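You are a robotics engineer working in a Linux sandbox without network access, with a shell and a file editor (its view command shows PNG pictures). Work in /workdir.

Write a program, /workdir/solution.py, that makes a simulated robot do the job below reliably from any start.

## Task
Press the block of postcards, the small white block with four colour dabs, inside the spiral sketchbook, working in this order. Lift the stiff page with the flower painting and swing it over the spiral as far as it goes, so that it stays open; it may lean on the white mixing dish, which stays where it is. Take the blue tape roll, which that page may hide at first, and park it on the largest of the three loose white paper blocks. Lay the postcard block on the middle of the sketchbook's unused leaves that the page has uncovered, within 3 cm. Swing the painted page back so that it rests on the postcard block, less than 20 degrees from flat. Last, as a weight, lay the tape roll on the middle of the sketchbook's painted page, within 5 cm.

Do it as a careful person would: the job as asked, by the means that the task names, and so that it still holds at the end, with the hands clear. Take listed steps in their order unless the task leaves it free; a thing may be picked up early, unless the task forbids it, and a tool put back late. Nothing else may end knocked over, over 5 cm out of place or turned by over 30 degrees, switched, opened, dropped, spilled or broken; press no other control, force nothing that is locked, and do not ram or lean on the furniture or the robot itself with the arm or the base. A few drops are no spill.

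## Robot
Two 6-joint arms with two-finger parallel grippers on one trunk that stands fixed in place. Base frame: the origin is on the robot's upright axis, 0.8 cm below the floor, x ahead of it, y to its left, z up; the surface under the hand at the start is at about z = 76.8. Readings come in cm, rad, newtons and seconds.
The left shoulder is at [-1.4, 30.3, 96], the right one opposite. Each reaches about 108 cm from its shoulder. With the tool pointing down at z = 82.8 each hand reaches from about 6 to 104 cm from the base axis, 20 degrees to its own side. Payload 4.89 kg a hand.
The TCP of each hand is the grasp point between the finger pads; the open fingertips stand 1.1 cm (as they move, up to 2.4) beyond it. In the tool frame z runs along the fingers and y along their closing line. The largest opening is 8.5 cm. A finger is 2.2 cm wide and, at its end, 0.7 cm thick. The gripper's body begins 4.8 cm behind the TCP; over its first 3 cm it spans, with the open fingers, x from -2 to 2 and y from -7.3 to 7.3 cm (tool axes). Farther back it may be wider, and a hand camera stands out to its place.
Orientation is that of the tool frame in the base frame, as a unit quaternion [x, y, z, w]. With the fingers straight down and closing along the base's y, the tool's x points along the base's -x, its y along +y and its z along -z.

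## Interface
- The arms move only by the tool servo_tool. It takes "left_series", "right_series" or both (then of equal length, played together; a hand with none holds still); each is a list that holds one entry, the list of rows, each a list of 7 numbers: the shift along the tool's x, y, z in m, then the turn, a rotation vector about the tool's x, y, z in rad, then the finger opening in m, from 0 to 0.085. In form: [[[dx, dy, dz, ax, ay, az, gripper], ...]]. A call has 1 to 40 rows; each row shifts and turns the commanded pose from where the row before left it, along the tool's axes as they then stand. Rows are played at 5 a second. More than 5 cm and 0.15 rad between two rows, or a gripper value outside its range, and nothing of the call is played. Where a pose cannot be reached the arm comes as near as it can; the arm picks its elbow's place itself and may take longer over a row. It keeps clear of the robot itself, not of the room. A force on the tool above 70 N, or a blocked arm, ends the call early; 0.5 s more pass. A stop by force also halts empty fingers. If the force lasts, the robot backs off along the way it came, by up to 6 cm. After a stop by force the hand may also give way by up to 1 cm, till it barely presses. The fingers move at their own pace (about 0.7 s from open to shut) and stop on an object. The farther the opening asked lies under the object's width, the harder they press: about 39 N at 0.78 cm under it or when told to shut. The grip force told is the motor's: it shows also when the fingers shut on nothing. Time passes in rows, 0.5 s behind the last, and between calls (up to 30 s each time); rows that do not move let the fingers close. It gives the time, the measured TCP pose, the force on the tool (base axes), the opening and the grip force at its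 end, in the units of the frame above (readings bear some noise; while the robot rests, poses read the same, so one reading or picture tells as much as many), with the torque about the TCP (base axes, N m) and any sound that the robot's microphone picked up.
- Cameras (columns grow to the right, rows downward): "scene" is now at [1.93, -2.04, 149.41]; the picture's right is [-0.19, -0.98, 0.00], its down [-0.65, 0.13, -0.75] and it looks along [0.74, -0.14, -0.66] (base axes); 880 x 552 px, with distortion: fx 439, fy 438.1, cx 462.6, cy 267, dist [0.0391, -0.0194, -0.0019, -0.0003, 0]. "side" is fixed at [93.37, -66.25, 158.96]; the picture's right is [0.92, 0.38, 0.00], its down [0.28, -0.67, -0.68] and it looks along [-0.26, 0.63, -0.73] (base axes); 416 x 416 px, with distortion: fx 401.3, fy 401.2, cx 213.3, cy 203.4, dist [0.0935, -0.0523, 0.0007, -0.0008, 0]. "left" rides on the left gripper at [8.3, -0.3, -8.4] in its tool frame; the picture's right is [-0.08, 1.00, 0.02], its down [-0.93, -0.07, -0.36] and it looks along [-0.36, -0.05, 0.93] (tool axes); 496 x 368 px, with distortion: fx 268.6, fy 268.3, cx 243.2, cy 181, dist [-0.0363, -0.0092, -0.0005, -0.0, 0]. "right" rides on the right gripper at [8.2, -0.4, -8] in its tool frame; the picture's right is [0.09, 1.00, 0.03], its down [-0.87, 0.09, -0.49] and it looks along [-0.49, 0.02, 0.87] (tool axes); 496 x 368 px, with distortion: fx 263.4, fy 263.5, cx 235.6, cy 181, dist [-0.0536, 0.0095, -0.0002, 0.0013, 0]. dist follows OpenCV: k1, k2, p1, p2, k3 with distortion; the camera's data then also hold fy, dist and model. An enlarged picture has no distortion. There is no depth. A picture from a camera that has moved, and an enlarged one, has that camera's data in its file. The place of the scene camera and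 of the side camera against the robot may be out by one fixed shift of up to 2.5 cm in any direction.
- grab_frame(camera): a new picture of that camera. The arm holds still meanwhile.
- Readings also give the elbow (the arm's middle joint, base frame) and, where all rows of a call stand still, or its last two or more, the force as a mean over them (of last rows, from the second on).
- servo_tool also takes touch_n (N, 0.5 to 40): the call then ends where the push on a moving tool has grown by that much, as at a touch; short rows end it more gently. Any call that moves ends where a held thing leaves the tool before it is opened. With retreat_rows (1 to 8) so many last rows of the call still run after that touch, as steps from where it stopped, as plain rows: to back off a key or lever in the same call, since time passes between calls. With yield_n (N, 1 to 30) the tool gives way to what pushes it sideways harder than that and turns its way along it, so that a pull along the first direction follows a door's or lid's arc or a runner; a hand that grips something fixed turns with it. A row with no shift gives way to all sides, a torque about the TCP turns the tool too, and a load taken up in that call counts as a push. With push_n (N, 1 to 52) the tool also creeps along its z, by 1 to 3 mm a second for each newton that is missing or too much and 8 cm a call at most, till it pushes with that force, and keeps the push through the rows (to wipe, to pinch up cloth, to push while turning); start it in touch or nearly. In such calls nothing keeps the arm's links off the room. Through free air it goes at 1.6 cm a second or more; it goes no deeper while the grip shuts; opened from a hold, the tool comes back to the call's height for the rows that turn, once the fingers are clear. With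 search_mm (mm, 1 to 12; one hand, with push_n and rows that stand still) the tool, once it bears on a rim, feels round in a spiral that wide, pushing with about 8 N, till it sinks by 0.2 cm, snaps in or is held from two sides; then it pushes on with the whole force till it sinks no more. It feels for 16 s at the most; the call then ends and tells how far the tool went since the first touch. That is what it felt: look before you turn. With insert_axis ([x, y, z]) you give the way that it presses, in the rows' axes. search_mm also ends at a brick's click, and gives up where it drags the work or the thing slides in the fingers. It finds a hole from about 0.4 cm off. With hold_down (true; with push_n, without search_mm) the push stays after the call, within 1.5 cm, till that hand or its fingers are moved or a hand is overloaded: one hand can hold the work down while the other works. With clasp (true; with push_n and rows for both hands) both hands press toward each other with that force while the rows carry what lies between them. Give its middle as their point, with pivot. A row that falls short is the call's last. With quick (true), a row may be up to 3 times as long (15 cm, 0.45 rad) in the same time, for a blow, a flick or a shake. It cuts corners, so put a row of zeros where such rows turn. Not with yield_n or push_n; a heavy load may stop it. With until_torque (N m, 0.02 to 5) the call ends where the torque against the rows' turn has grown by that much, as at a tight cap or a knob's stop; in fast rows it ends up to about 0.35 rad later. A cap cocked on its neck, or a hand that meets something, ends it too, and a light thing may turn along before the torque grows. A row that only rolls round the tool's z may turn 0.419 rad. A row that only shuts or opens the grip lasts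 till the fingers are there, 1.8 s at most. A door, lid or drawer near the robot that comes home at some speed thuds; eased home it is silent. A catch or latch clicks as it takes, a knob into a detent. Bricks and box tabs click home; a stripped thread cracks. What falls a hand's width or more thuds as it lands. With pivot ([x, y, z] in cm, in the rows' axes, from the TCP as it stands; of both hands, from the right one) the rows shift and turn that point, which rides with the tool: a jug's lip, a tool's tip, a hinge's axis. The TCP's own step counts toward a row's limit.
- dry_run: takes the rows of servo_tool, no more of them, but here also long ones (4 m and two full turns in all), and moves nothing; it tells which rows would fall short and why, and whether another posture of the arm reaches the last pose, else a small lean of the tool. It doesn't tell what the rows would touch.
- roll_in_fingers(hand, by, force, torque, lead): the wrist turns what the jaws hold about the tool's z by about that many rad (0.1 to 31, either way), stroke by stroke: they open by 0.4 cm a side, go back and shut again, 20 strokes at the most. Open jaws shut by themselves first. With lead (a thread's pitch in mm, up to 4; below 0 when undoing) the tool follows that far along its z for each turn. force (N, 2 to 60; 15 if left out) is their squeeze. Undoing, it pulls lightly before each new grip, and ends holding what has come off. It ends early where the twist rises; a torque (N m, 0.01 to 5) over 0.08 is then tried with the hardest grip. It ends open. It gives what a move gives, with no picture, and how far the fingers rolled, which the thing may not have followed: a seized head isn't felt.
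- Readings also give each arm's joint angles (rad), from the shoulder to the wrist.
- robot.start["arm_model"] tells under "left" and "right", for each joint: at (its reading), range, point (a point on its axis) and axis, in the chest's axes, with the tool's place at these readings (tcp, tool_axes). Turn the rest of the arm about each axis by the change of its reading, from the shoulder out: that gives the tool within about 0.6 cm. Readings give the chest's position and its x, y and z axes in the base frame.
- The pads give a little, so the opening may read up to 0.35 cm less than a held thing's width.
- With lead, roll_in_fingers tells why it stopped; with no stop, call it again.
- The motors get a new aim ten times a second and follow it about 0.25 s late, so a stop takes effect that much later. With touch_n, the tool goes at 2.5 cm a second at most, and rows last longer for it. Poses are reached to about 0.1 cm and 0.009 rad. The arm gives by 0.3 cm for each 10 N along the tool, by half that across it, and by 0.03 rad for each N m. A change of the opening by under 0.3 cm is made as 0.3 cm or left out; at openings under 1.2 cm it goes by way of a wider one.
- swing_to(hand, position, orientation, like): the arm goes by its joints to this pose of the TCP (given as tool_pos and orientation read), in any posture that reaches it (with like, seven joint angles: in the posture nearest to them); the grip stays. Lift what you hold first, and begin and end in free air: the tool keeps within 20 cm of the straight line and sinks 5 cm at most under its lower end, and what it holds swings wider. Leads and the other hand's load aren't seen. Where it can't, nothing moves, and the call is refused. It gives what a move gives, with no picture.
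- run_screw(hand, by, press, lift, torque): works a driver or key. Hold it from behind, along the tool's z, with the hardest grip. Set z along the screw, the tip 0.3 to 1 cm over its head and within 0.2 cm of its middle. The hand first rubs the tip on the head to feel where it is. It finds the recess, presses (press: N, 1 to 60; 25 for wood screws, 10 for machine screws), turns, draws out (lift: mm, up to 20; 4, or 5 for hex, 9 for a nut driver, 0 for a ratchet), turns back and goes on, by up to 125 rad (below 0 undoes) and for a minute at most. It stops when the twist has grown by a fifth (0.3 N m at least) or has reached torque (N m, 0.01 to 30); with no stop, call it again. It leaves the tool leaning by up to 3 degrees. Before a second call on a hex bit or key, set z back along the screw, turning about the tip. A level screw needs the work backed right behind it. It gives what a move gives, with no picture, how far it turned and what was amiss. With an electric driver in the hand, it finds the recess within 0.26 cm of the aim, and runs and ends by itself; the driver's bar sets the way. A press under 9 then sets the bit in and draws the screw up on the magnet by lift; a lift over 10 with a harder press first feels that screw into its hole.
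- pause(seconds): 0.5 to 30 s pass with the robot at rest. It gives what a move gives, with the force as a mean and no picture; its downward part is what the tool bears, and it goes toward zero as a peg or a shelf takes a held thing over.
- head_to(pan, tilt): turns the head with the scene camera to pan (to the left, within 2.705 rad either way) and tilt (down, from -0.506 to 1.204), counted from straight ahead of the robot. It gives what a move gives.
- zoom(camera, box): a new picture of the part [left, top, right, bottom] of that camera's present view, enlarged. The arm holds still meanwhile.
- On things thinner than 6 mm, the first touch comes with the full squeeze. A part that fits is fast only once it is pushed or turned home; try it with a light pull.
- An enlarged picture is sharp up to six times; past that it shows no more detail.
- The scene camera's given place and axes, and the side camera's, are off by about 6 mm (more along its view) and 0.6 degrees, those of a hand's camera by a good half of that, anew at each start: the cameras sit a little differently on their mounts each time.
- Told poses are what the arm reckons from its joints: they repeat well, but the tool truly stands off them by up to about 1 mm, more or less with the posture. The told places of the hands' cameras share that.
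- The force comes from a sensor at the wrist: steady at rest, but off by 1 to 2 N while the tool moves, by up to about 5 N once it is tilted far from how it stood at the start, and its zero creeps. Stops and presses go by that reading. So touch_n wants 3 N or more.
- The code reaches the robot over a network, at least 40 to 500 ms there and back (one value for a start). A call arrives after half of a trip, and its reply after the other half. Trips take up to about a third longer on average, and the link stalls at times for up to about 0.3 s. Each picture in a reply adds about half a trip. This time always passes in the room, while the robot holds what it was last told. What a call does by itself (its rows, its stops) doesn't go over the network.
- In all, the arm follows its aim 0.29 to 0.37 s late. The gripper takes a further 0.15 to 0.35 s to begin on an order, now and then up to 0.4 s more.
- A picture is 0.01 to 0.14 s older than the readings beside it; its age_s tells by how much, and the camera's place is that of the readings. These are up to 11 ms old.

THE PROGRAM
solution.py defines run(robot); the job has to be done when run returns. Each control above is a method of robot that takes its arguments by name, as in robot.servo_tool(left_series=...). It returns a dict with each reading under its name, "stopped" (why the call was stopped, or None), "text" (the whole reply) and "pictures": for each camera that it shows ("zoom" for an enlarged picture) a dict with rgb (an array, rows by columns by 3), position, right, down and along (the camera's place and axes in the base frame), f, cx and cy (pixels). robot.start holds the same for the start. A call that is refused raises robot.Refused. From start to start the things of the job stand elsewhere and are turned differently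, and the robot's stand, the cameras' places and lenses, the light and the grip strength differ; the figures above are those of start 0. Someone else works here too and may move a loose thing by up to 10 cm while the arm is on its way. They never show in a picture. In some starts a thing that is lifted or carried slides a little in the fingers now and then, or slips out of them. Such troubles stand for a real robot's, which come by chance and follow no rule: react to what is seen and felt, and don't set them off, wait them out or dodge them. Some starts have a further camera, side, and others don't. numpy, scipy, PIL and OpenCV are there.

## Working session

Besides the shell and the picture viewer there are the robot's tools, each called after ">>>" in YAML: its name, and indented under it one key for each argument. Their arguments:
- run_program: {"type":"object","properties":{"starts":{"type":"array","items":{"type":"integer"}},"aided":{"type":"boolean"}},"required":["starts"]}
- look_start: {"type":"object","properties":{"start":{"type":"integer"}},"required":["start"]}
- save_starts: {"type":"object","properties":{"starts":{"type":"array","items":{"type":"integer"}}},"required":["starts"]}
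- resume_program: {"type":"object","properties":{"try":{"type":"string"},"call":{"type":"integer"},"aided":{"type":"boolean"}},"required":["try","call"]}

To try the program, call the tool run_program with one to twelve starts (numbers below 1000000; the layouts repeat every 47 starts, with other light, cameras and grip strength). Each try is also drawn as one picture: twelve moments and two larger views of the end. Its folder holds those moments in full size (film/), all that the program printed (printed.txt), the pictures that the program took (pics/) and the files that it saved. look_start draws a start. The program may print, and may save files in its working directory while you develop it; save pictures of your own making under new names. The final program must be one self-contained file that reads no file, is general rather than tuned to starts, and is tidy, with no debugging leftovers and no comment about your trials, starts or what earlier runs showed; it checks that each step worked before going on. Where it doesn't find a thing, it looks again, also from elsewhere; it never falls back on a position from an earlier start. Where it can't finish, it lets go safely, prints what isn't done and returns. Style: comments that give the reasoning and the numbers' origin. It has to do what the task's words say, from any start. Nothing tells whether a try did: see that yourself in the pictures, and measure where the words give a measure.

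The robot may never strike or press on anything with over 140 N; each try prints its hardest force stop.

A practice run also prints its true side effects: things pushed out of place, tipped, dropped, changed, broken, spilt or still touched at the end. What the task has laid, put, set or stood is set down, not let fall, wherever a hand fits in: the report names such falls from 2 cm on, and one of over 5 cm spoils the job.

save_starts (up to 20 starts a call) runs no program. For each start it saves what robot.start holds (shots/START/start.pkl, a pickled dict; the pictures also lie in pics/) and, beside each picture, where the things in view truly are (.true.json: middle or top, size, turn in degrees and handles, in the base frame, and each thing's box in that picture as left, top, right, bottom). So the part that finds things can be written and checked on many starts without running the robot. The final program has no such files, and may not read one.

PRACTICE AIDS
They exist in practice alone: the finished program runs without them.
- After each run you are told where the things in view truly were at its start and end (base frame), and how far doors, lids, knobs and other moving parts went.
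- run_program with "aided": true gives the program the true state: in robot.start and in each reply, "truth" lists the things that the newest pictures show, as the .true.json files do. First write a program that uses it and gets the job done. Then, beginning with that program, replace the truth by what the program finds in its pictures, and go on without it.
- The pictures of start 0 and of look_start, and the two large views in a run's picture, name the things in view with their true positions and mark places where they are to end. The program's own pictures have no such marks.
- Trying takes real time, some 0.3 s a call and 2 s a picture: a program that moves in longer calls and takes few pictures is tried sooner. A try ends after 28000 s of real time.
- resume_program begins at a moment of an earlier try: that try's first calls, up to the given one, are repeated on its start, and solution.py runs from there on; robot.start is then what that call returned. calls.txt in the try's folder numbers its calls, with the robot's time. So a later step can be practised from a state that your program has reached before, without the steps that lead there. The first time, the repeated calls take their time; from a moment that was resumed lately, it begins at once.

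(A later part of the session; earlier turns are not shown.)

View /workdir/dev/m1.png

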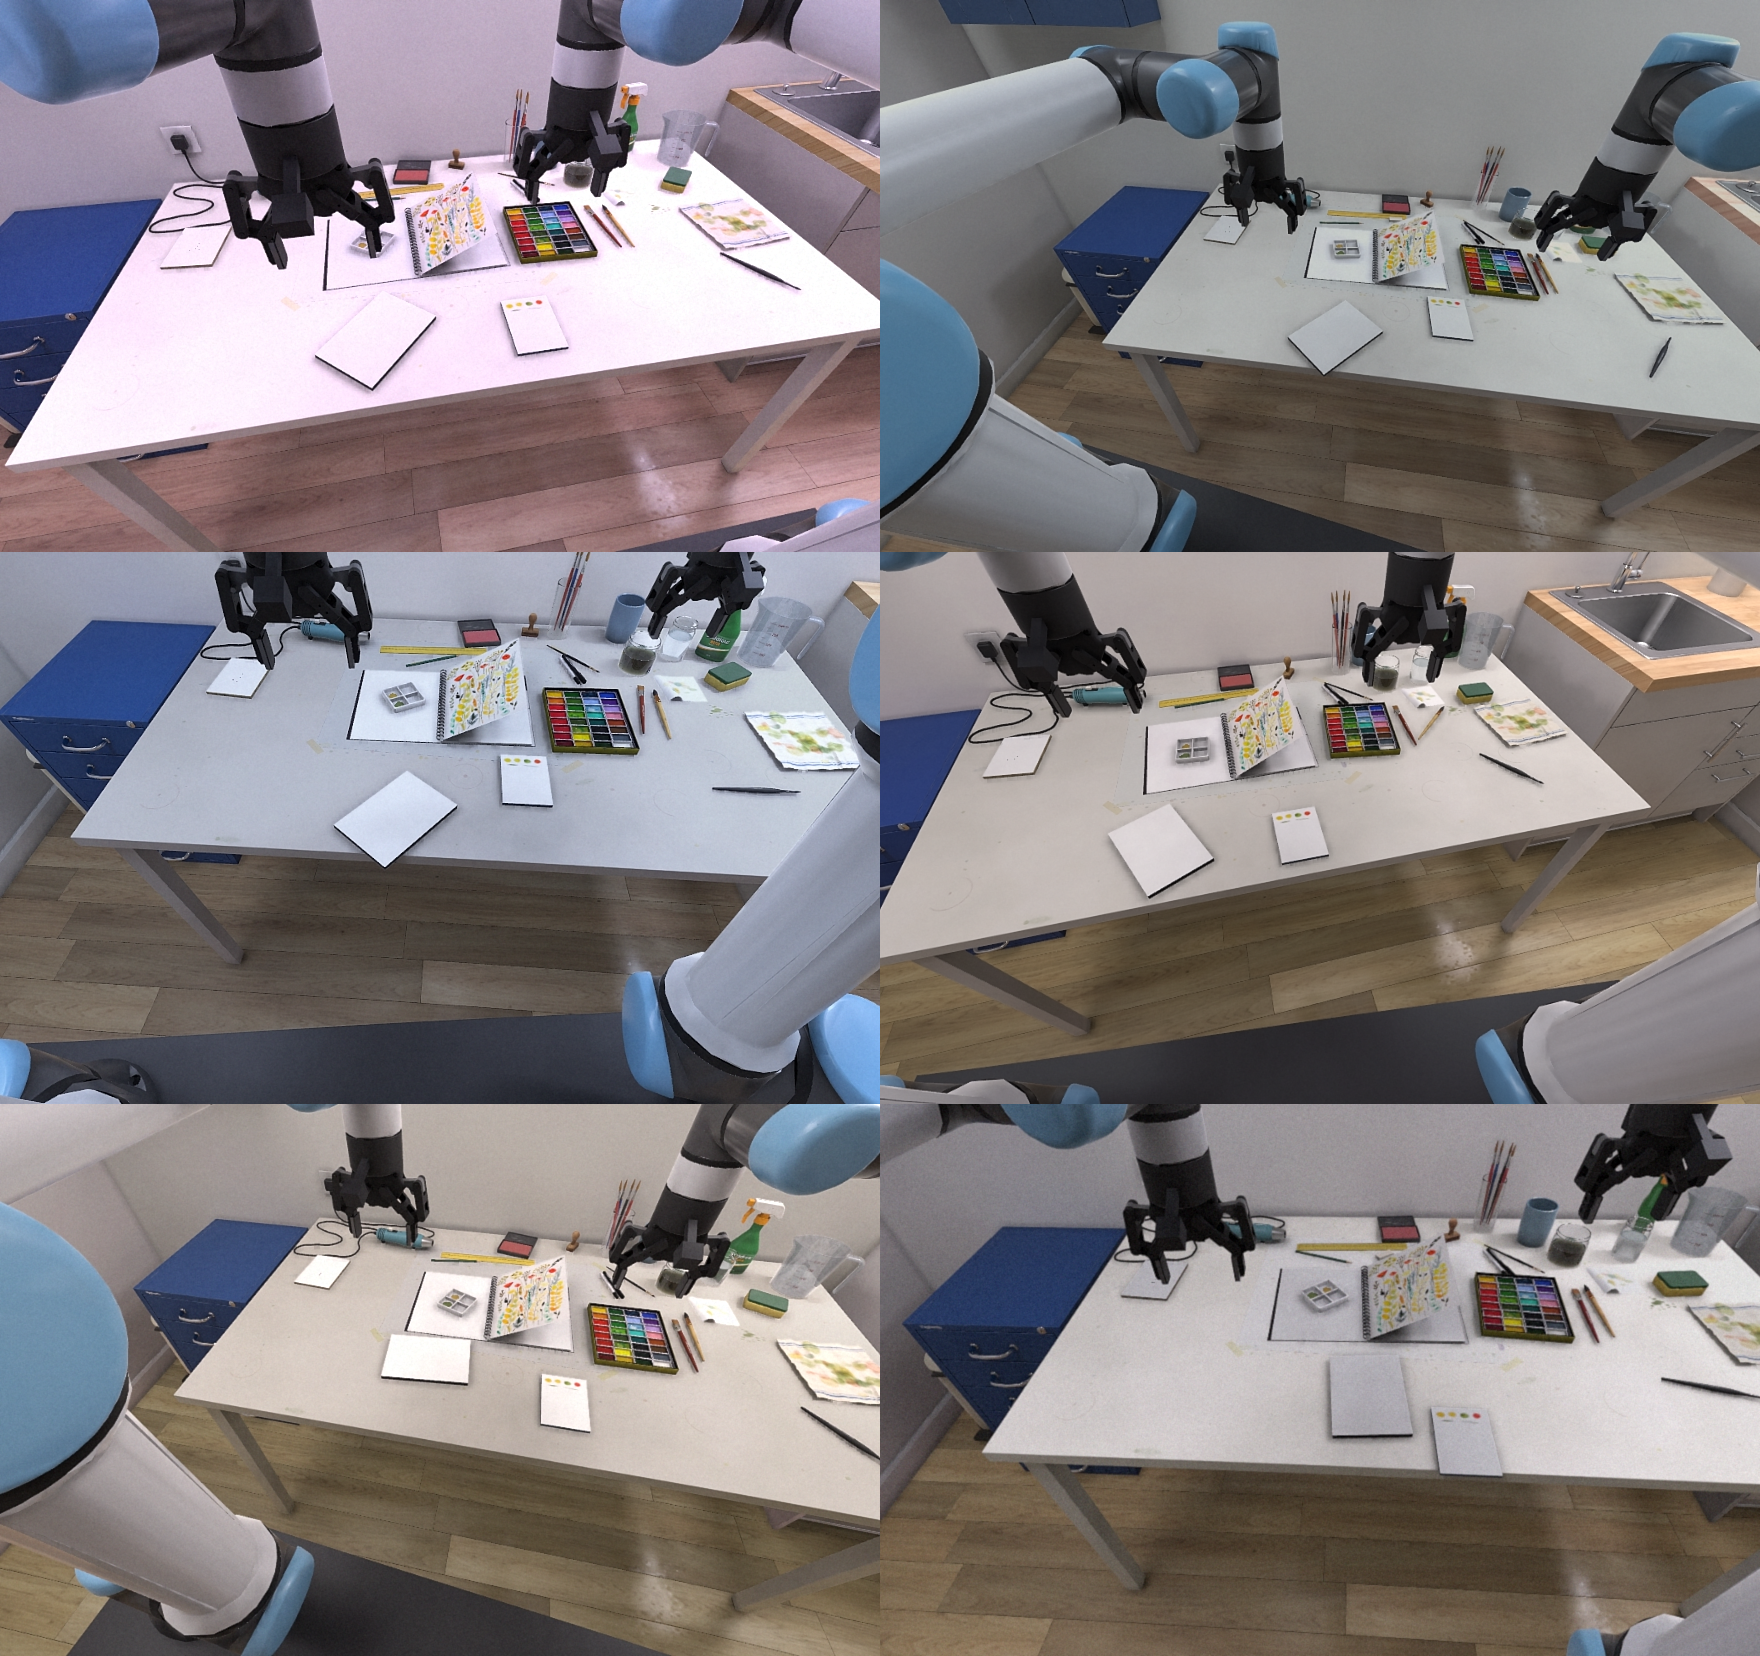

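View /workdir/dev/m2.png

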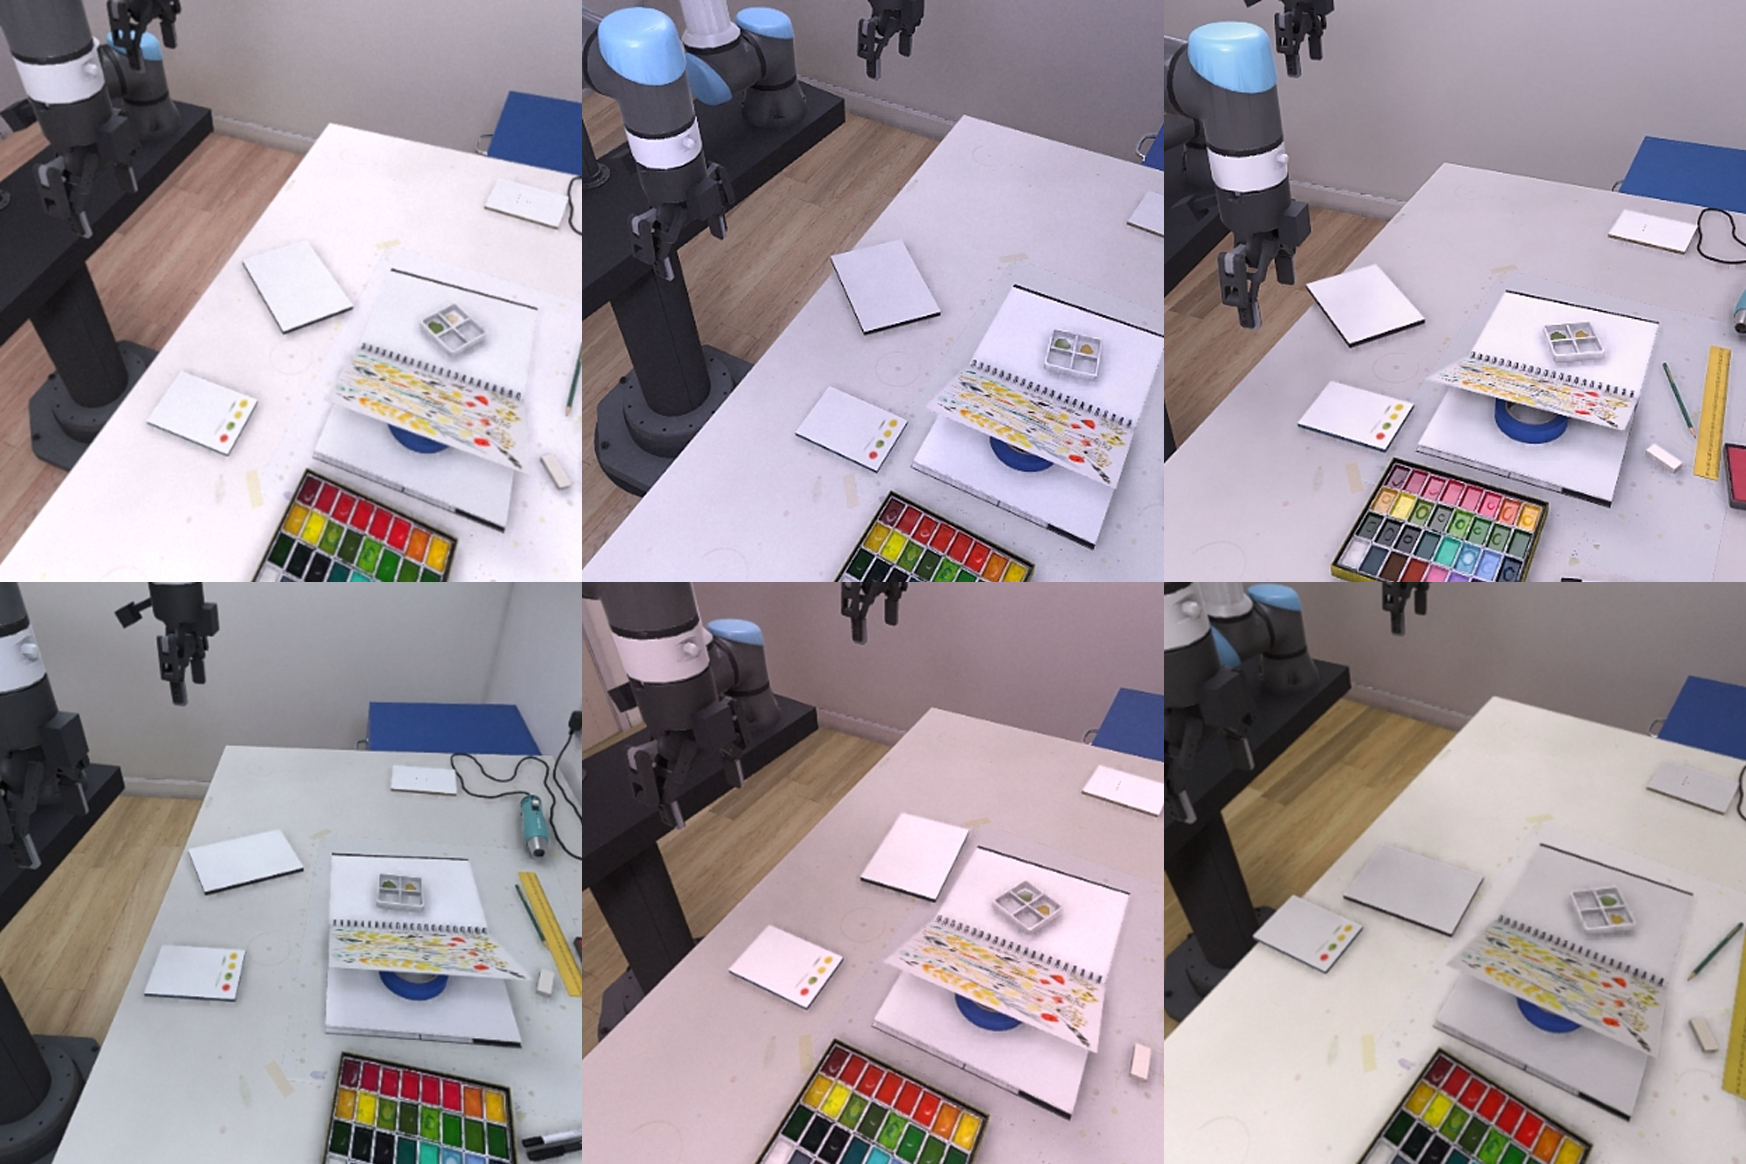

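```bash
cd /workdir; cat > dev/mont.py <<'E'
import cv2,numpy as np,sys,pickle
ims=[cv2.imread(f'shots/{s}/pics/000_right.png') for s in range(12)]
m=np.vstack([np.hstack(ims[i:i+3]) for i in range(0,12,3)])
cv2.imwrite('dev/m1.png',m)
from scipy.spatial.transform import Rotation as Ro
for s in range(0,47,2):
    st=pickle.load(open(f'shots/{s}/start.pkl','rb'))
    o=[]
    for h in('left','right'):
        R=Ro.from_quat(st[h+'_orientation']).as_matrix();p=np.array(st[h+'_tool_pos']);c=st['pictures'][h]
        o+=[p.round(0),(R.T@(c['position']-p)).round(1),(R.T@c['along']).round(2),c['f']]
    c=st['pictures']['scene']
    print(s,*o,st['right_orientation'],c['position'].round(0),c['f'],st['head pan, tilt'],st['chest position'])
E
python3 dev/mont.py
```

```text
0 [ 38.   6. 120.] [ 8.3 -0.2 -8.4] [-0.36 -0.05  0.93] 268.6 [ 50. -25. 116.] [ 8.3 -0.4 -8. ] [-0.49  0.02  0.87] 263.4 [0.0, 1.0, 0.0, 0.0] [  2.  -2. 149.] 439.0 [-0.192, 0.721] [-0.01, -0.0, 96.0]
2 [ 50.  26. 112.] [ 8.3 -0.  -8.3] [-0.47  0.04  0.88] 237.3 [ 51. -24. 110.] [ 7.6 -0.2 -8. ] [-0.43  0.03  0.9 ] 247.9 [0.0, 1.0, 0.0, 0.001] [  0.   3. 148.] 392.7 [0.318, 0.888] [-0.0, -0.0, 95.99]
4 [ 52.  22. 116.] [ 7.7 -0.1 -8.1] [-0.41 -0.01  0.91] 261.7 [ 52. -20. 117.] [ 8.1  0.2 -8.4] [-0.49 -0.03  0.87] 229.4 [-0.001, 1.0, 0.0, -0.001] [  1.  -1. 148.] 386.3 [-0.126, 0.895] [-0.0, 0.0, 96.0]
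6 [ 55.  11. 114.] [ 8.  -0.4 -8.1] [-0.48 -0.06  0.87] 268.5 [ 60. -36. 112.] [ 7.7 -0.3 -7.9] [-0.37 -0.06  0.93] 227.3 [0.0, 1.0, 0.0, 0.0] [  0.  -4. 147.] 363.5 [-0.393, 0.918] [0.01, -0.01, 96.0]
8 [ 45.  15. 120.] [ 8.2  0.5 -8.3] [-0.48 -0.02  0.88] 269.9 [ 49. -28. 120.] [ 8.   0.4 -8.3] [-0.39 -0.04  0.92] 227.8 [0.001, 1.0, -0.001, 0.0] [  0.  -1. 147.] 361.2 [-0.138, 0.96] [0.0, 0.01, 95.99]
10 [ 45.  13. 121.] [ 7.8  0.  -8.4] [-0.5  -0.04  0.86] 231.9 [ 51. -24. 121.] [ 8.3  0.6 -8. ] [-0.37  0.03  0.93] 238.4 [0.0, 1.0, 0.0, 0.001] [  2.   4. 150.] 374.8 [0.351, 0.707] [0.01, -0.01, 96.0]
12 [ 54.  27. 116.] [ 7.9  0.1 -8. ] [-0.38 -0.06  0.93] 268.7 [ 59. -16. 111.] [ 8.2 -0.4 -7.9] [-0.37  0.06  0.93] 275.3 [0.0, 1.0, 0.0, 0.001] [  1.   3. 148.] 390.6 [0.29, 0.829] [0.01, -0.0, 95.99]
14 [ 53.  19. 116.] [ 8.1  0.7 -7.9] [-0.46  0.07  0.88] 259.8 [ 48. -29. 113.] [ 8.4 -0.5 -7.9] [-0.42 -0.07  0.91] 258.7 [0.0, 1.0, -0.001, 0.0] [  2.   1. 149.] 412.6 [0.136, 0.742] [0.0, 0.01, 96.0]
16 [ 52.  20. 115.] [ 7.9 -0.1 -8.1] [-0.49  0.01  0.87] 214.7 [ 51. -24. 116.] [ 8.1 -0.5 -8.4] [-0.51 -0.02  0.86] 243.9 [0.0, 1.0, 0.0, 0.0] [  1.   1. 148.] 397.7 [0.119, 0.874] [-0.01, 0.01, 96.02]
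18 [ 47.   9. 120.] [ 8.3 -0.2 -8.3] [-0.47 -0.01  0.88] 263.8 [ 53. -30. 120.] [ 7.6  0.5 -8. ] [-0.47 -0.03  0.88] 233.3 [-0.001, 1.0, -0.001, 0.001] [  1.   0. 148.] 426.1 [0.007, 0.867] [0.01, 0.0, 96.0]
20 [ 47.   6. 114.] [ 7.9  0.1 -8.4] [-0.49 -0.07  0.87] 239.6 [ 46. -32. 118.] [ 7.5 -0.3 -8. ] [-0.5   0.02  0.87] 271.6 [0.0, 1.0, 0.0, 0.0] [  1.   1. 148.] 356.6 [0.08, 0.822] [0.01, -0.0, 96.0]
22 [ 54.  15. 113.] [ 7.5 -0.5 -8.4] [-0.43 -0.03  0.9 ] 219.8 [ 47. -31. 117.] [ 7.9 -0.2 -8.6] [-0.38 -0.01  0.92] 268.5 [0.0, 1.0, 0.0, 0.0] [  1.  -2. 149.] 376.1 [-0.222, 0.806] [0.02, 0.01, 95.99]
24 [ 47.   6. 112.] [ 8.6 -0.1 -8.6] [-0.47  0.    0.88] 247.6 [ 62. -44. 114.] [ 7.9  0.1 -8. ] [-0.43  0.07  0.9 ] 227.5 [0.0, 1.0, -0.001, 0.0] [ -0.  -4. 147.] 408.8 [-0.429, 0.929] [-0.0, 0.0, 95.99]
26 [ 46.   9. 118.] [ 8.5 -0.4 -8.4] [-0.38  0.01  0.92] 203.7 [ 56. -34. 112.] [ 8.5  0.3 -8.4] [-0.42 -0.03  0.91] 228.8 [0.0, 1.0, 0.001, 0.001] [  3.   1. 151.] 327.6 [0.103, 0.564] [0.0, 0.0, 96.0]
28 [ 51.  23. 115.] [ 8.1 -0.5 -8. ] [-0.49  0.06  0.87] 227.5 [ 63. -30. 112.] [ 8.3  0.4 -8.1] [-0.49 -0.04  0.87] 250.9 [0.0, 1.0, 0.001, 0.0] [  2.  -1. 149.] 434.9 [-0.084, 0.714] [-0.02, -0.01, 96.01]
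30 [ 53.  18. 113.] [ 7.8 -0.1 -8.3] [-0.39  0.06  0.92] 209.8 [ 56. -27. 116.] [ 8.3  0.4 -8.4] [-0.5  -0.07  0.87] 212.1 [0.0, 1.0, 0.0, 0.0] [  3.  -0. 151.] 353.4 [-0.035, 0.606] [-0.02, -0.0, 95.99]
32 [ 57.  25. 114.] [ 7.7 -0.4 -8.3] [-0.4  -0.06  0.92] 224.7 [ 52. -21. 113.] [ 7.9 -0.2 -8.6] [-0.45 -0.03  0.89] 268.6 [0.0, 1.0, 0.0, 0.0] [  0.  -1. 147.] 380.2 [-0.164, 0.953] [0.01, -0.01, 96.0]
34 [ 52.  22. 118.] [ 8.   0.5 -8. ] [-0.37  0.03  0.93] 246.3 [ 57. -22. 112.] [ 8.1  0.4 -7.9] [-0.46  0.04  0.89] 271.4 [-0.001, 1.0, 0.0, -0.001] [  3.   1. 150.] 487.4 [0.099, 0.637] [-0.01, 0.0, 96.0]
36 [ 54.  14. 114.] [ 7.9  0.1 -8.1] [-0.39  0.01  0.92] 215.7 [ 62. -32. 116.] [ 7.8 -0.3 -7.9] [-0.46 -0.02  0.89] 232.2 [0.0, 1.0, 0.0, 0.0] [  2.   4. 149.] 342.4 [0.337, 0.714] [-0.0, 0.01, 96.0]
38 [ 52.  21. 120.] [ 7.7  0.4 -7.9] [-0.41 -0.07  0.91] 240.0 [ 47. -31. 118.] [ 7.7 -0.4 -8.3] [-0.45  0.    0.89] 236.5 [0.0, 1.0, 0.0, 0.001] [  2.   2. 149.] 408.7 [0.206, 0.757] [0.02, -0.01, 96.0]
40 [ 50.  25. 121.] [ 8.3  0.4 -8.5] [-0.45  0.04  0.89] 235.1 [ 51. -23. 119.] [ 7.7 -0.  -8. ] [-0.37 -0.02  0.93] 242.2 [0.0, 1.0, 0.0, 0.0] [  1.   4. 149.] 435.4 [0.401, 0.735] [0.01, 0.02, 96.0]
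42 [ 55.  11. 110.] [ 7.8 -0.2 -8.3] [-0.44  0.03  0.9 ] 240.8 [ 49. -34. 114.] [ 7.8 -0.5 -8.5] [-0.47  0.01  0.88] 200.7 [0.001, 1.0, 0.001, 0.001] [  0.   1. 147.] 370.5 [0.15, 0.983] [-0.0, 0.02, 96.0]
44 [ 50.  26. 114.] [ 7.7 -0.5 -8.4] [-0.36  0.02  0.93] 213.1 [ 51. -23. 116.] [ 7.8 -0.2 -8. ] [-0.39 -0.06  0.92] 219.1 [0.001, 1.0, 0.0, -0.001] [  2.   3. 150.] 353.6 [0.257, 0.651] [0.0, 0.0, 96.01]
46 [ 47.   6. 117.] [ 8.2  0.1 -8.4] [-0.42 -0.02  0.91] 212.7 [ 49. -28. 115.] [ 8.1  0.6 -8.2] [-0.45  0.06  0.89] 223.5 [0.0, 1.0, 0.0, 0.0] [  0.   2. 147.] 382.3 [0.271, 0.932] [-0.01, 0.0, 96.0]
```

View /workdir/dev/m1.png

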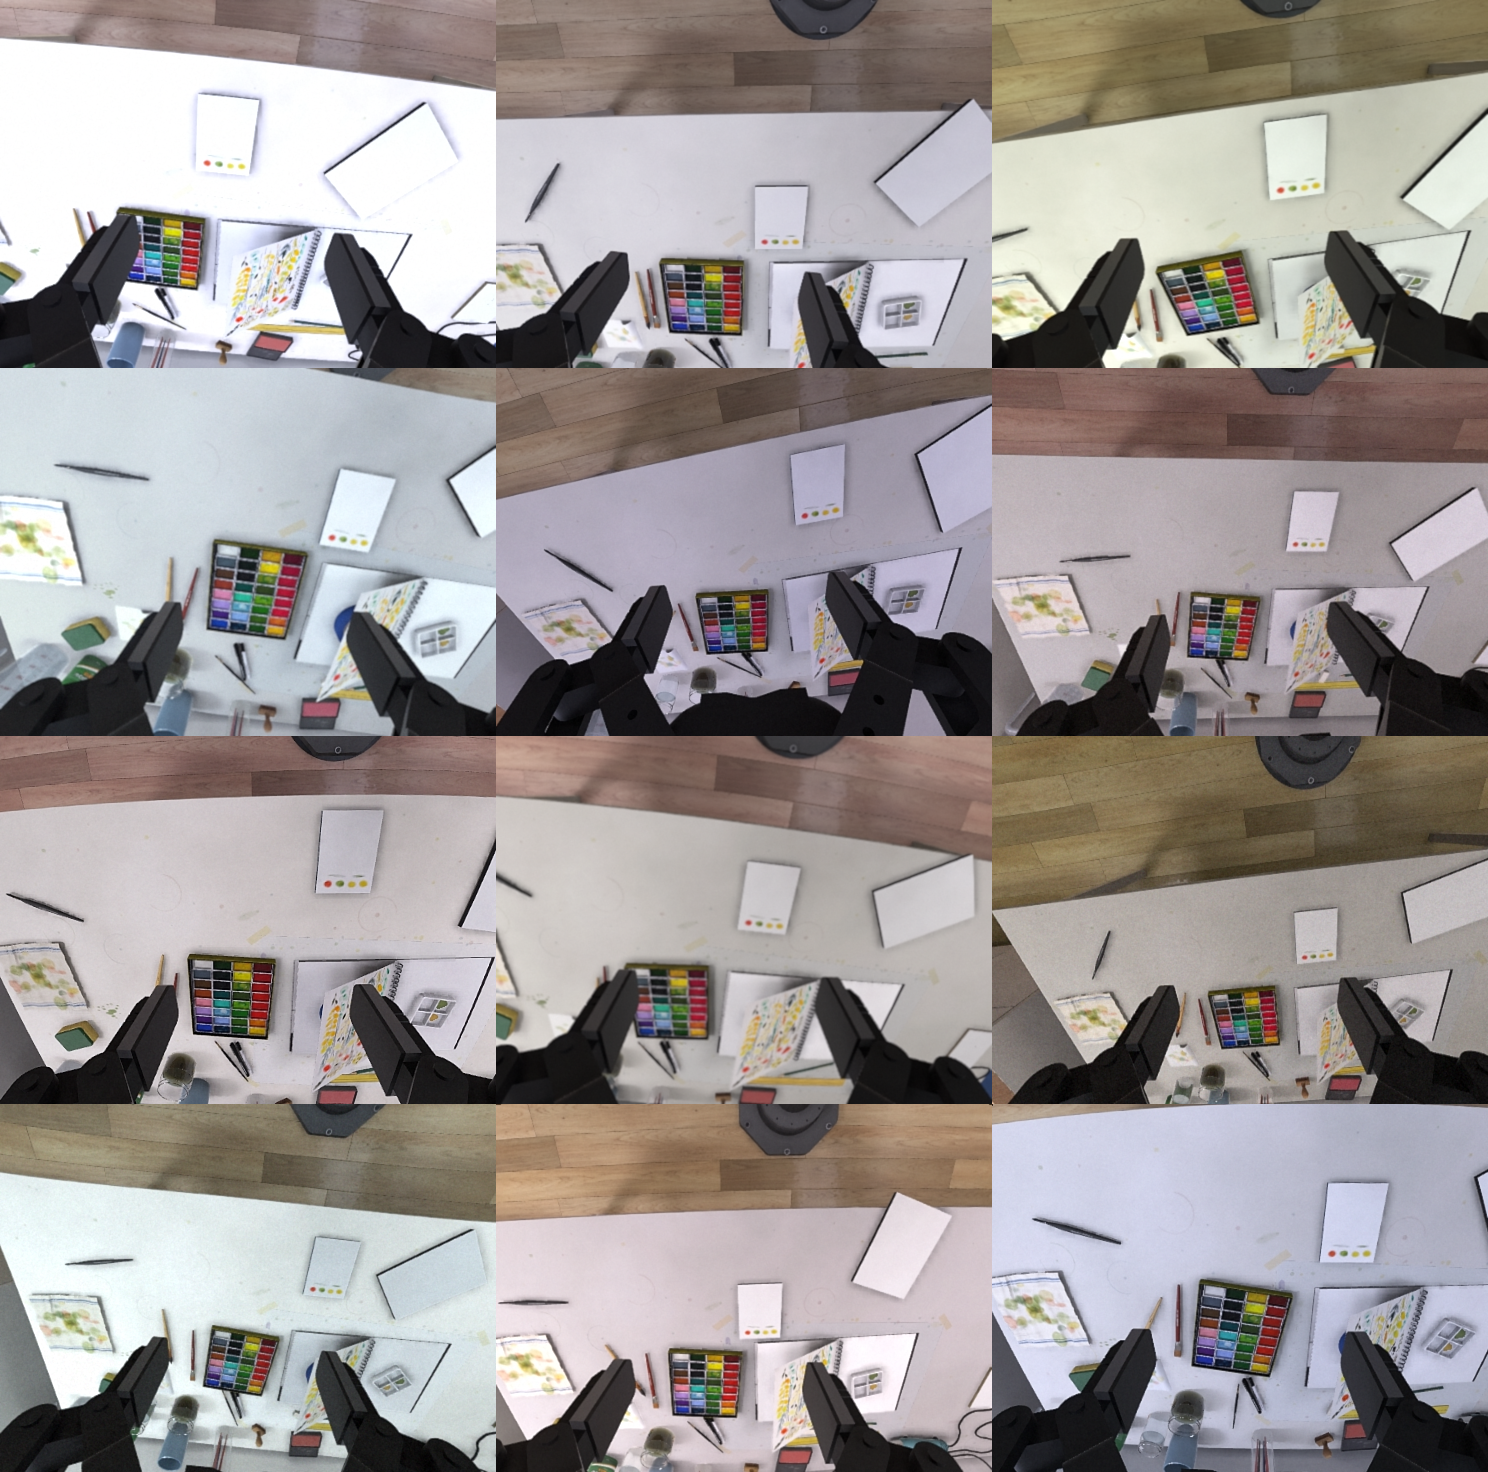

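```bash
cd /workdir; cat > dev/base.py <<'E'
import numpy as np, cv2, pickle
from scipy.spatial.transform import Rotation as Rot
from scipy.optimize import least_squares
np.set_printoptions(precision=2, suppress=True, linewidth=160)
UP=np.array([0,0,1.])
def unit(v): v=np.asarray(v,float); return v/np.linalg.norm(v)
def rot(axis,deg): return Rot.from_rotvec(unit(axis)*np.radians(deg)).as_matrix()
DOWN=np.diag([-1.,1,-1])
def attitude(yaw,tilt,roll=0):
    """yaw: heading; tilt: from straight down toward heading; roll about tool z"""
    return rot(UP,yaw)@rot([0,1,0],-tilt)@DOWN@rot(UP,roll)
class Kin:
    J=[0,1,3,4,5,6]
    def __init__(s,start,hand):
        m=start['arm_model'][hand]
        s.at=np.array(m['at']);s.rng=np.array(m['range'])
        o=np.array(start['chest position'])
        s.pt=np.array(m['point'])+o; s.ax=np.array(m['axis']); s.tcp=np.array(m['tcp'])+o
        s.R=np.array(m['tool_axes']).T
    def fk(s,q):
        R=np.eye(3);t=np.zeros(3);P=[];A=[]
        for j in s.J:
            p=R@s.pt[j]+t;a=R@unit(s.ax[j]);P.append(p);A.append(a)
            Q=Rot.from_rotvec(a*(q[j]-s.at[j])).as_matrix()
            R=Q@R;t=Q@(t-p)+p
        return R@s.tcp+t,R@s.R,np.array(P),np.array(A)
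    def ik(s,p,R,q0):
        q=np.array(q0,float)
        for i in range(100):
            c,C,P,A=s.fk(q)
            e=np.r_[p-c,30*Rot.from_matrix(R@C.T).as_rotvec()]
            if np.linalg.norm(e)<.02: return q
            Jm=np.vstack([np.cross(A,c-P).T,30*A.T])
            d=Jm.T@np.linalg.solve(Jm@Jm.T+1*np.eye(6),e)
            q[s.J]+=d*min(1,.3/abs(d).max())
            q=np.clip(q,s.rng[:,0],s.rng[:,1])
        return None
class Arm:
    def __init__(s,robot,hand):
        s.r=robot;s.h=hand;s.take(robot.start);s.grip=min(8.5,s.opening)
    def take(s,rep):
        s.rep=rep;h=s.h
        s.p=np.array(rep[h+'_tool_pos']);s.R=Rot.from_quat(rep[h+'_orientation']).as_matrix()
        s.opening=rep[h+'_opening'];s.F=np.array(rep[h+'_force']);s.q=np.array(rep[h+'_joint angles'])
        return rep
    def rows(s,way,step=4,turn=.12):
        p,R=s.p,s.R;out=[]
        for w in way:
            p1=np.array(w[0],float);R1=w[1];g0=s.grip
            if len(w)>2:s.grip=w[2]
            rv=Rot.from_matrix(R.T@R1).as_rotvec()
            n=max(1,int(np.ceil(max(np.linalg.norm(p1-p)/step,np.linalg.norm(rv)/turn))))
            d=(p1-p)/n
            for i in range(n):
                out.append([*map(float,R.T@d/100),*map(float,rv/n),s.grip/100])
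                R=R@Rot.from_rotvec(rv/n).as_matrix()
            p=p1
        return out
    def path(s,way,step=4,turn=.12,tag='',**kw):
        rows=s.rows(way,step,turn)
        for i in range(0,len(rows),40):
            rep=s.take(s.r.servo_tool(**{s.h+'_series':[rows[i:i+40]]},**kw))
            if rep['stopped']:break
        s.log(tag,way[-1])
        return rep
    def log(s,tag,w):
        print(tag,s.h,'t',s.rep['time_s'],'p',s.p,'err',s.p-w[0],round(np.degrees(Rot.from_matrix(s.R.T@w[1]).magnitude()),1),'F',s.F,'op',s.opening,s.rep[s.h+'_grasp_force'],'q',s.q,s.rep['stopped'],{k:v for k,v in s.rep.items() if 'sound' in k or 'hear' in k})
    def go(s,p=None,R=None,g=None,**kw):
        return s.path([(s.p if p is None else p,s.R if R is None else R,s.grip if g is None else g)],**kw)
    def swing(s,p,R,like=None):
        kw={} if like is None else {'like':list(map(float,like))}
        s.take(s.r.swing_to(hand=s.h,position=list(map(float,p)),orientation=list(map(float,Rot.from_matrix(R).as_quat())),**kw))
        s.log('swing',(p,R))
E
cat > dev/reach.py <<'E'
from base import *
st=pickle.load(open('../shots/0/start.pkl','rb'))
k=Kin(st,'right')
A=np.array([0.08,0.5,0,1.2,1.5,1.57,0.08]);B=np.array([0.08,0.5,0,1.2,0,-1.57,0.08])
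for name,p in [('far',(99,-1.3,80)),('mid',(93,-15,80)),('edge',(46,-20,77)),('edge2',(50,-4,77))]:
  for tilt in (0,20,35,45,60,70,90):
    for yaw in (0,20):
      o=[]
      for seed,roll in((A,0),(B,180)):
        s=seed.copy()
        s[4]=s[1]+s[3]+np.radians(tilt)-(np.pi if roll else 0)
        q=k.ik(np.array(p,float),attitude(yaw,tilt,roll),s)
        o+= [None] if q is None else [q[[1,3,4,5]],k.fk(q)[2][3].round(0)]
      print(name,tilt,yaw,*o)
E
cd dev; python3 reach.py
```

```text
far 0 0 None None
far 0 20 None None
far 20 0 None None
far 20 20 None None
far 35 0 [1.38 0.45 2.41 1.75] [ 81. -16.  94.] None
far 35 20 [1.32 0.57 2.5  1.52] [ 81. -20.  94.] None
far 45 0 [1.35 0.6  2.72 1.81] [ 79. -16.  90.] None
far 45 20 [1.31 0.72 2.81 1.51] [ 79. -21.  90.] None
far 60 0 [1.42 0.65 3.09 1.87] [ 77. -15.  84.] None
far 60 20 [1.36 0.78 3.19 1.5 ] [ 78. -22.  83.] None
far 70 0 [1.51 0.58 3.29 1.91] [ 77. -14.  79.] None
far 70 20 [1.44 0.74 3.4  1.49] [ 78. -22.  79.] [ 1.44  0.24 -0.25 -1.49] [ 84. -20.  98.]
far 90 0 None [ 1.4   0.51  0.34 -1.94] [ 79. -13.  90.]
far 90 20 [1.74 0.34 3.65 1.48] [ 79. -22.  70.] [ 1.3   0.72  0.45 -1.48] [ 79. -22.  90.]
mid 0 0 [1.31 0.34 1.65 1.57] [ 85. -29. 104.] None
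mid 0 20 [1.31 0.34 1.65 1.57] [ 85. -29. 104.] None
mid 20 0 [1.07 0.94 2.36 1.63] [ 78. -29.  99.] None
mid 20 20 [1.06 0.96 2.37 1.5 ] [ 78. -32.  99.] None
mid 35 0 [1.05 1.15 2.8  1.67] [ 73. -29.  94.] None
mid 35 20 [1.03 1.18 2.81 1.44] [ 73. -33.  94.] None
mid 45 0 [1.07 1.23 3.08 1.7 ] [ 71. -29.  90.] [ 1.37  0.21 -0.79 -1.7 ] [ 85. -26. 104.]
mid 45 20 [1.06 1.27 3.09 1.4 ] [ 71. -34.  90.] [ 1.3   0.36 -0.71 -1.4 ] [ 85. -33. 104.]
mid 60 0 [1.16 1.25 3.46 1.74] [ 70. -28.  83.] [ 1.13  0.8  -0.18 -1.74] [ 80. -26. 101.]
mid 60 20 [1.14 1.3  3.48 1.35] [ 69. -35.  84.] [ 1.09  0.87 -0.15 -1.35] [ 80. -34. 101.]
mid 70 0 [1.25 1.21 3.68 1.76] [ 69. -28.  79.] [ 1.07  0.99  0.14 -1.76] [ 76. -27.  98.]
mid 70 20 [1.23 1.27 3.71 1.33] [ 69. -36.  79.] [ 1.04  1.06  0.17 -1.33] [ 76. -35.  98.]
mid 90 0 [1.47 0.99 4.03 1.78] [ 71. -27.  70.] [ 1.08  1.21  0.72 -1.78] [ 71. -27.  90.]
mid 90 20 [1.44 1.06 4.07 1.3 ] [ 71. -36.  70.] [ 1.06  1.27  0.76 -1.3 ] [ 71. -36.  90.]
edge 0 0 [0.36 2.29 2.65 1.57] [ 39. -34. 101.] [ 0.67  1.7  -0.77 -1.57] [ 58. -30. 101.]
edge 0 20 [0.36 2.29 2.65 1.57] [ 39. -34. 101.] [ 0.67  1.7  -0.77 -1.57] [ 58. -30. 101.]
edge 20 0 [0.43 2.48 3.25 1.66] [ 32. -35.  96.] [ 0.5   1.94 -0.36 -1.66] [ 50. -30. 103.]
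edge 20 20 [0.42 2.51 3.28 1.51] [ 31. -37.  96.] [ 0.48  1.98 -0.34 -1.51] [ 50. -34. 103.]
edge 35 0 [0.63 2.56 3.78 1.74] [ 28. -35.  91.] [ 0.43  2.11 -0.01 -1.74] [ 44. -30. 102.]
edge 35 20 [0.64 2.62 3.86 1.45] [ 27. -38.  91.] [ 0.39  2.18  0.03 -1.45] [ 43. -36. 102.]
edge 45 0 [0.81 2.57 4.14 1.8 ] [ 26. -34.  87.] [ 0.4   2.22  0.24 -1.8 ] [ 40. -30. 101.]
edge 45 20 [0.86 2.64 4.27 1.4 ] [ 24. -39.  87.] [ 0.35  2.31  0.29 -1.4 ] [ 38. -38. 101.]
edge 60 0 [1.08 2.51 4.6  1.9 ] [ 25. -34.  81.] [ 0.44  2.36  0.67 -1.9 ] [ 35. -30.  98.]
edge 60 20 None [ 0.38  2.49  0.76 -1.33] [ 32. -39.  98.]
edge 70 0 None [ 0.51  2.44  1.   -1.95] [ 32. -30.  95.]
edge 70 20 None [ 0.48  2.58  1.13 -1.28] [ 29. -40.  95.]
edge 90 0 None [ 0.8   2.52  1.75 -2.  ] [ 27. -32.  87.]
edge 90 20 None [ 0.88  2.66  1.97 -1.24] [ 23. -41.  87.]
edge2 0 0 [0.56 1.92 2.48 1.57] [ 47. -20. 101.] [ 0.91  1.23 -1.01 -1.57] [ 65. -11. 101.]
edge2 0 20 [0.56 1.92 2.48 1.57] [ 47. -20. 101.] [ 0.91  1.23 -1.01 -1.57] [ 65. -11. 101.]
edge2 20 0 [0.57 2.1  2.97 1.75] [ 40. -20.  97.] [ 0.76  1.48 -0.6  -1.75] [ 57. -10. 103.]
edge2 20 20 [0.56 2.14 3.05 1.62] [ 40. -22.  96.] [ 0.72  1.55 -0.54 -1.62] [ 57. -13. 103.]
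edge2 35 0 [0.67 2.17 3.36 1.91] [ 36. -19.  92.] [ 0.69  1.65 -0.29 -1.91] [ 51.  -9. 102.]
edge2 35 20 [0.67 2.25 3.52 1.67] [ 36. -24.  91.] [ 0.61  1.76 -0.16 -1.67] [ 50. -16. 103.]
edge2 45 0 [0.77 2.19 3.63 2.02] [ 35. -19.  88.] [ 0.66  1.74 -0.07 -2.02] [ 47.  -9. 100.]
edge2 45 20 [0.78 2.27 3.83 1.7 ] [ 34. -24.  87.] [ 0.57  1.89  0.1  -1.7 ] [ 47. -17. 101.]
edge2 60 0 [0.96 2.14 4.02 2.18] [ 33. -18.  81.] [ 0.67  1.87  0.32 -2.18] [ 42. -10.  97.]
edge2 60 20 [0.98 2.25 4.27 1.75] [ 33. -25.  80.] [ 0.57  2.06  0.53 -1.75] [ 41. -19.  98.]
edge2 70 0 [1.09 2.07 4.27 2.26] [ 33. -16.  76.] [ 0.69  1.95  0.61 -2.26] [ 39. -10.  94.]
edge2 70 20 [1.12 2.19 4.52 1.77] [ 32. -24.  76.] [ 0.6   2.15  0.83 -1.77] [ 38. -21.  95.]
edge2 90 0 [1.33 1.83 4.73 2.34] [ 35. -13.  67.] [ 0.82  2.07  1.32 -2.34] [ 35. -13.  87.]
edge2 90 20 None [ 0.79  2.26  1.47 -1.8 ] [ 34. -23.  87.]
```

```bash
cd /workdir; cat > dev/e1.py <<'E'

def proj(c,P):
    d=np.atleast_2d(P)-c['position'];z=d@c['along'];x=d@c['right']/z;y=d@c['down']/z
    k=c.get('dist');
    if k is not None:
        r=x*x+y*y;g=1+k[0]*r+k[1]*r*r
        x,y=x*g+2*k[2]*x*y+k[3]*(r+2*x*x),y*g+k[2]*(r+2*y*y)+2*k[3]*x*y
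    return np.c_[c['cx']+c['f']*x,c['cy']+c.get('fy',c['f'])*y]
def run(robot):
    T={t['name']:t for t in robot.start['truth']}
    print(robot.start['truth'])
    L=Arm(robot,'left');R=Arm(robot,'right')
    L.go([40,45,120])
    R.go([55,-5,110])
    rep=robot.head_to(pan=0,tilt=.6)
    print(rep.keys(),rep['text'],rep['pictures'].keys())
    c=robot.grab_frame(camera='scene')['pictures']['scene']
    def zz(P,half,cam='scene',c=c):
        u,v=proj(c,P)[0]
        rep=robot.zoom(camera=cam,box=[int(u-half),int(v-half),int(u+half),int(v+half)])
        z=rep['pictures']['zoom'];print({k:(v if k!='rgb' else v.shape) for k,v in z.items()})
        return z
    # gripper square to the view
    v=unit(R.p-c['position']);tilt=np.degrees(np.arcsin(v[2]))
    R.go(R=attitude(0,tilt))
    D=[]
    for g in (8.5,4.5,0.0):
        R.go(g=g)
        print(R.rep['text'],R.rep['pictures'].keys())
        D.append((g,R.p,R.R,zz(R.p-8*R.R[:,2],110)))
    R.go(R=attitude(0,tilt,90))
    D.append((0,R.p,R.R,zz(R.p-8*R.R[:,2],110)))
    pickle.dump(D,open('grip.pkl','wb'))
    R.go(R=attitude(0,0),g=8.5)
    b=np.array(T['sketchbook']['centre'])
    R.go(b+[-25,5,25],attitude(0,20))
    robot.grab_frame(camera='right')
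    robot.zoom(camera='right',box=[120,60,380,260])
    R.go(b+[-32,0,18],attitude(0,40))
    robot.grab_frame(camera='right')
    robot.zoom(camera='right',box=[120,60,380,260])
    R.go([45,-40,115],attitude(0,0))
    zz(b+[0,10,0],110)
    zz(b+[0,10,0],110,'side',robot.start['pictures']['side'])
E
cat dev/base.py dev/e1.py > solution.py
```

```text
(no output)
```

>>> run_program:
  starts: [0]
  aided: true

```text
start 0: the program crashed; ended at 28 s after 23 calls; force stops 0; side effects: none; picture: runs/004_start0/film.png
truly, at the start (base frame, cm): painted page middle [93.2, -14.8, 82.9], turned to 28.2 degrees (shut 0.0, open 180.0); masking tape middle [93.0, -15.4, 78.9], turned -91.0 degrees; large paper block middle [62.2, 5.3, 77.4], turned -132.0 degrees; postcard block middle [59.3, -27.2, 77.2], turned -91.0 degrees; sketchbook middle [93.2, -15.9, 77.8], turned -90.0 degrees
truly, at the end (base frame, cm): painted page middle [93.2, -14.8, 82.9], turned to 28.2 degrees (shut 0.0, open 180.0); masking tape middle [93.0, -15.4, 78.9], turned -91.0 degrees; large paper block middle [62.2, 5.3, 77.4], turned -132.0 degrees; postcard block middle [59.3, -27.2, 77.2], turned -91.0 degrees; sketchbook middle [93.2, -15.9, 77.8], turned -90.0 degrees
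truly, parts that move: painted page turns from 0 (shut) to 180 (open) degrees: 28.2 at the start, 28.2 to 28.2 on the way, 28.2 at the end; sketchbook cover turns from 0 (shut) to 180 (open) degrees: 180 at the start, 180 to 180 on the way, 180 at the end
oint angles: [0.344, 0.644, 0.0, 0.798, 0.813, 1.363, 0.274]
right_elbow: [29.81, -32.7, 130.0]
right joints allow a turn about the tool's z of: [2.793, -3.316]
chest position: [-0.01, -0.0, 96.0]
chest axes: [[1.0, 0.0, 0.0], [0.0, 1.0, 0.0], [0.0, 0.0, 1.0]]
head pan, tilt: [-0.002, 0.6] dict_keys([])
{'position': array([  2.78,  -0.01, 150.74]), 'right': array([-0., -1.,  0.]), 'down': array([-0.56,  0.  , -0.83]), 'along': array([ 0.83, -0.  , -0.56]), 'f': 1095.9, 'cx': 362.0, 'cy': 335.8, 'age_s': 0.094, 'rgb': (548, 880, 3)}
 right t 17.9 p [ 54.94  -5.01 109.97] err [ 0.01 -0.04  0.02] 0.1 F [ 1.4 -2.7  0.1] op 0.0 31.6 q [0.34 0.65 0.   0.8  0.81 1.36 1.84] None {}
{'position': array([  2.78,  -0.01, 150.74]), 'right': array([-0., -1.,  0.]), 'down': array([-0.56,  0.  , -0.83]), 'along': array([ 0.83, -0.  , -0.56]), 'f': 1095.9, 'cx': 359.6, 'cy': 335.8, 'age_s': 0.109, 'rgb': (548, 880, 3)}
 right t 21.6 p [ 54.97  -5.02 109.99] err [ 0.03 -0.01  0.02] 0.4 F [0.8 0.  0. ] op 8.48 0.1 q [0.43 0.26 0.   1.38 1.64 1.57 0.42] None {}
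 right t 23.4 p [ 68.2  -10.97 102.91] err [ 0.   -0.07  0.11] 0.1 F [ 0.1  0.8 -0.9] op 8.48 0.1 q [0.3  0.35 0.   1.57 2.26 1.67 0.29] None {}
 right t 25.1 p [ 61.17 -15.93  95.74] err [-0.03 -0.03 -0.06] 0.4 F [-0.3  0.8 -1.4] op 8.48 0.1 q [0.3  0.27 0.   2.13 3.09 1.76 0.23] None {}
 right t 28.0 p [ 45.11 -39.88 115.08] err [0.11 0.12 0.08] 0.3 F [0.4 0.6 0.1] op 8.48 0.1 q [-0.29 -0.29  0.    1.8   1.51  1.57 -0.3 ] None {}
{'position': array([  2.78,  -0.01, 150.74]), 'right': array([-0., -1.,  0.]), 'down': array([-0.56,  0.  , -0.83]), 'along': array([ 0.83, -0.  , -0.56]), 'f': 1094.7, 'cx': 386.9, 'cy': 189.4, 'age_s': 0.096, 'rgb': (548, 880, 3)}
Traceback (most recent call last):
  File "solution.py", line 117, in run
    zz(b+[0,10,0],110,'side',robot.start['pictures']['side'])
    ~~^^^^^^^^^^^^^^^^^^^^^^^^^^^^^^^^^^^^^^^^^^^^^^^^^^^^^^^
  File "solution.py", line 93, in zz
    rep=robot.zoom(camera=cam,box=[int(u-half),int(v-half),int(u+half),int(v+half)])
Refused: 418 is not a number from 0 to 416
```

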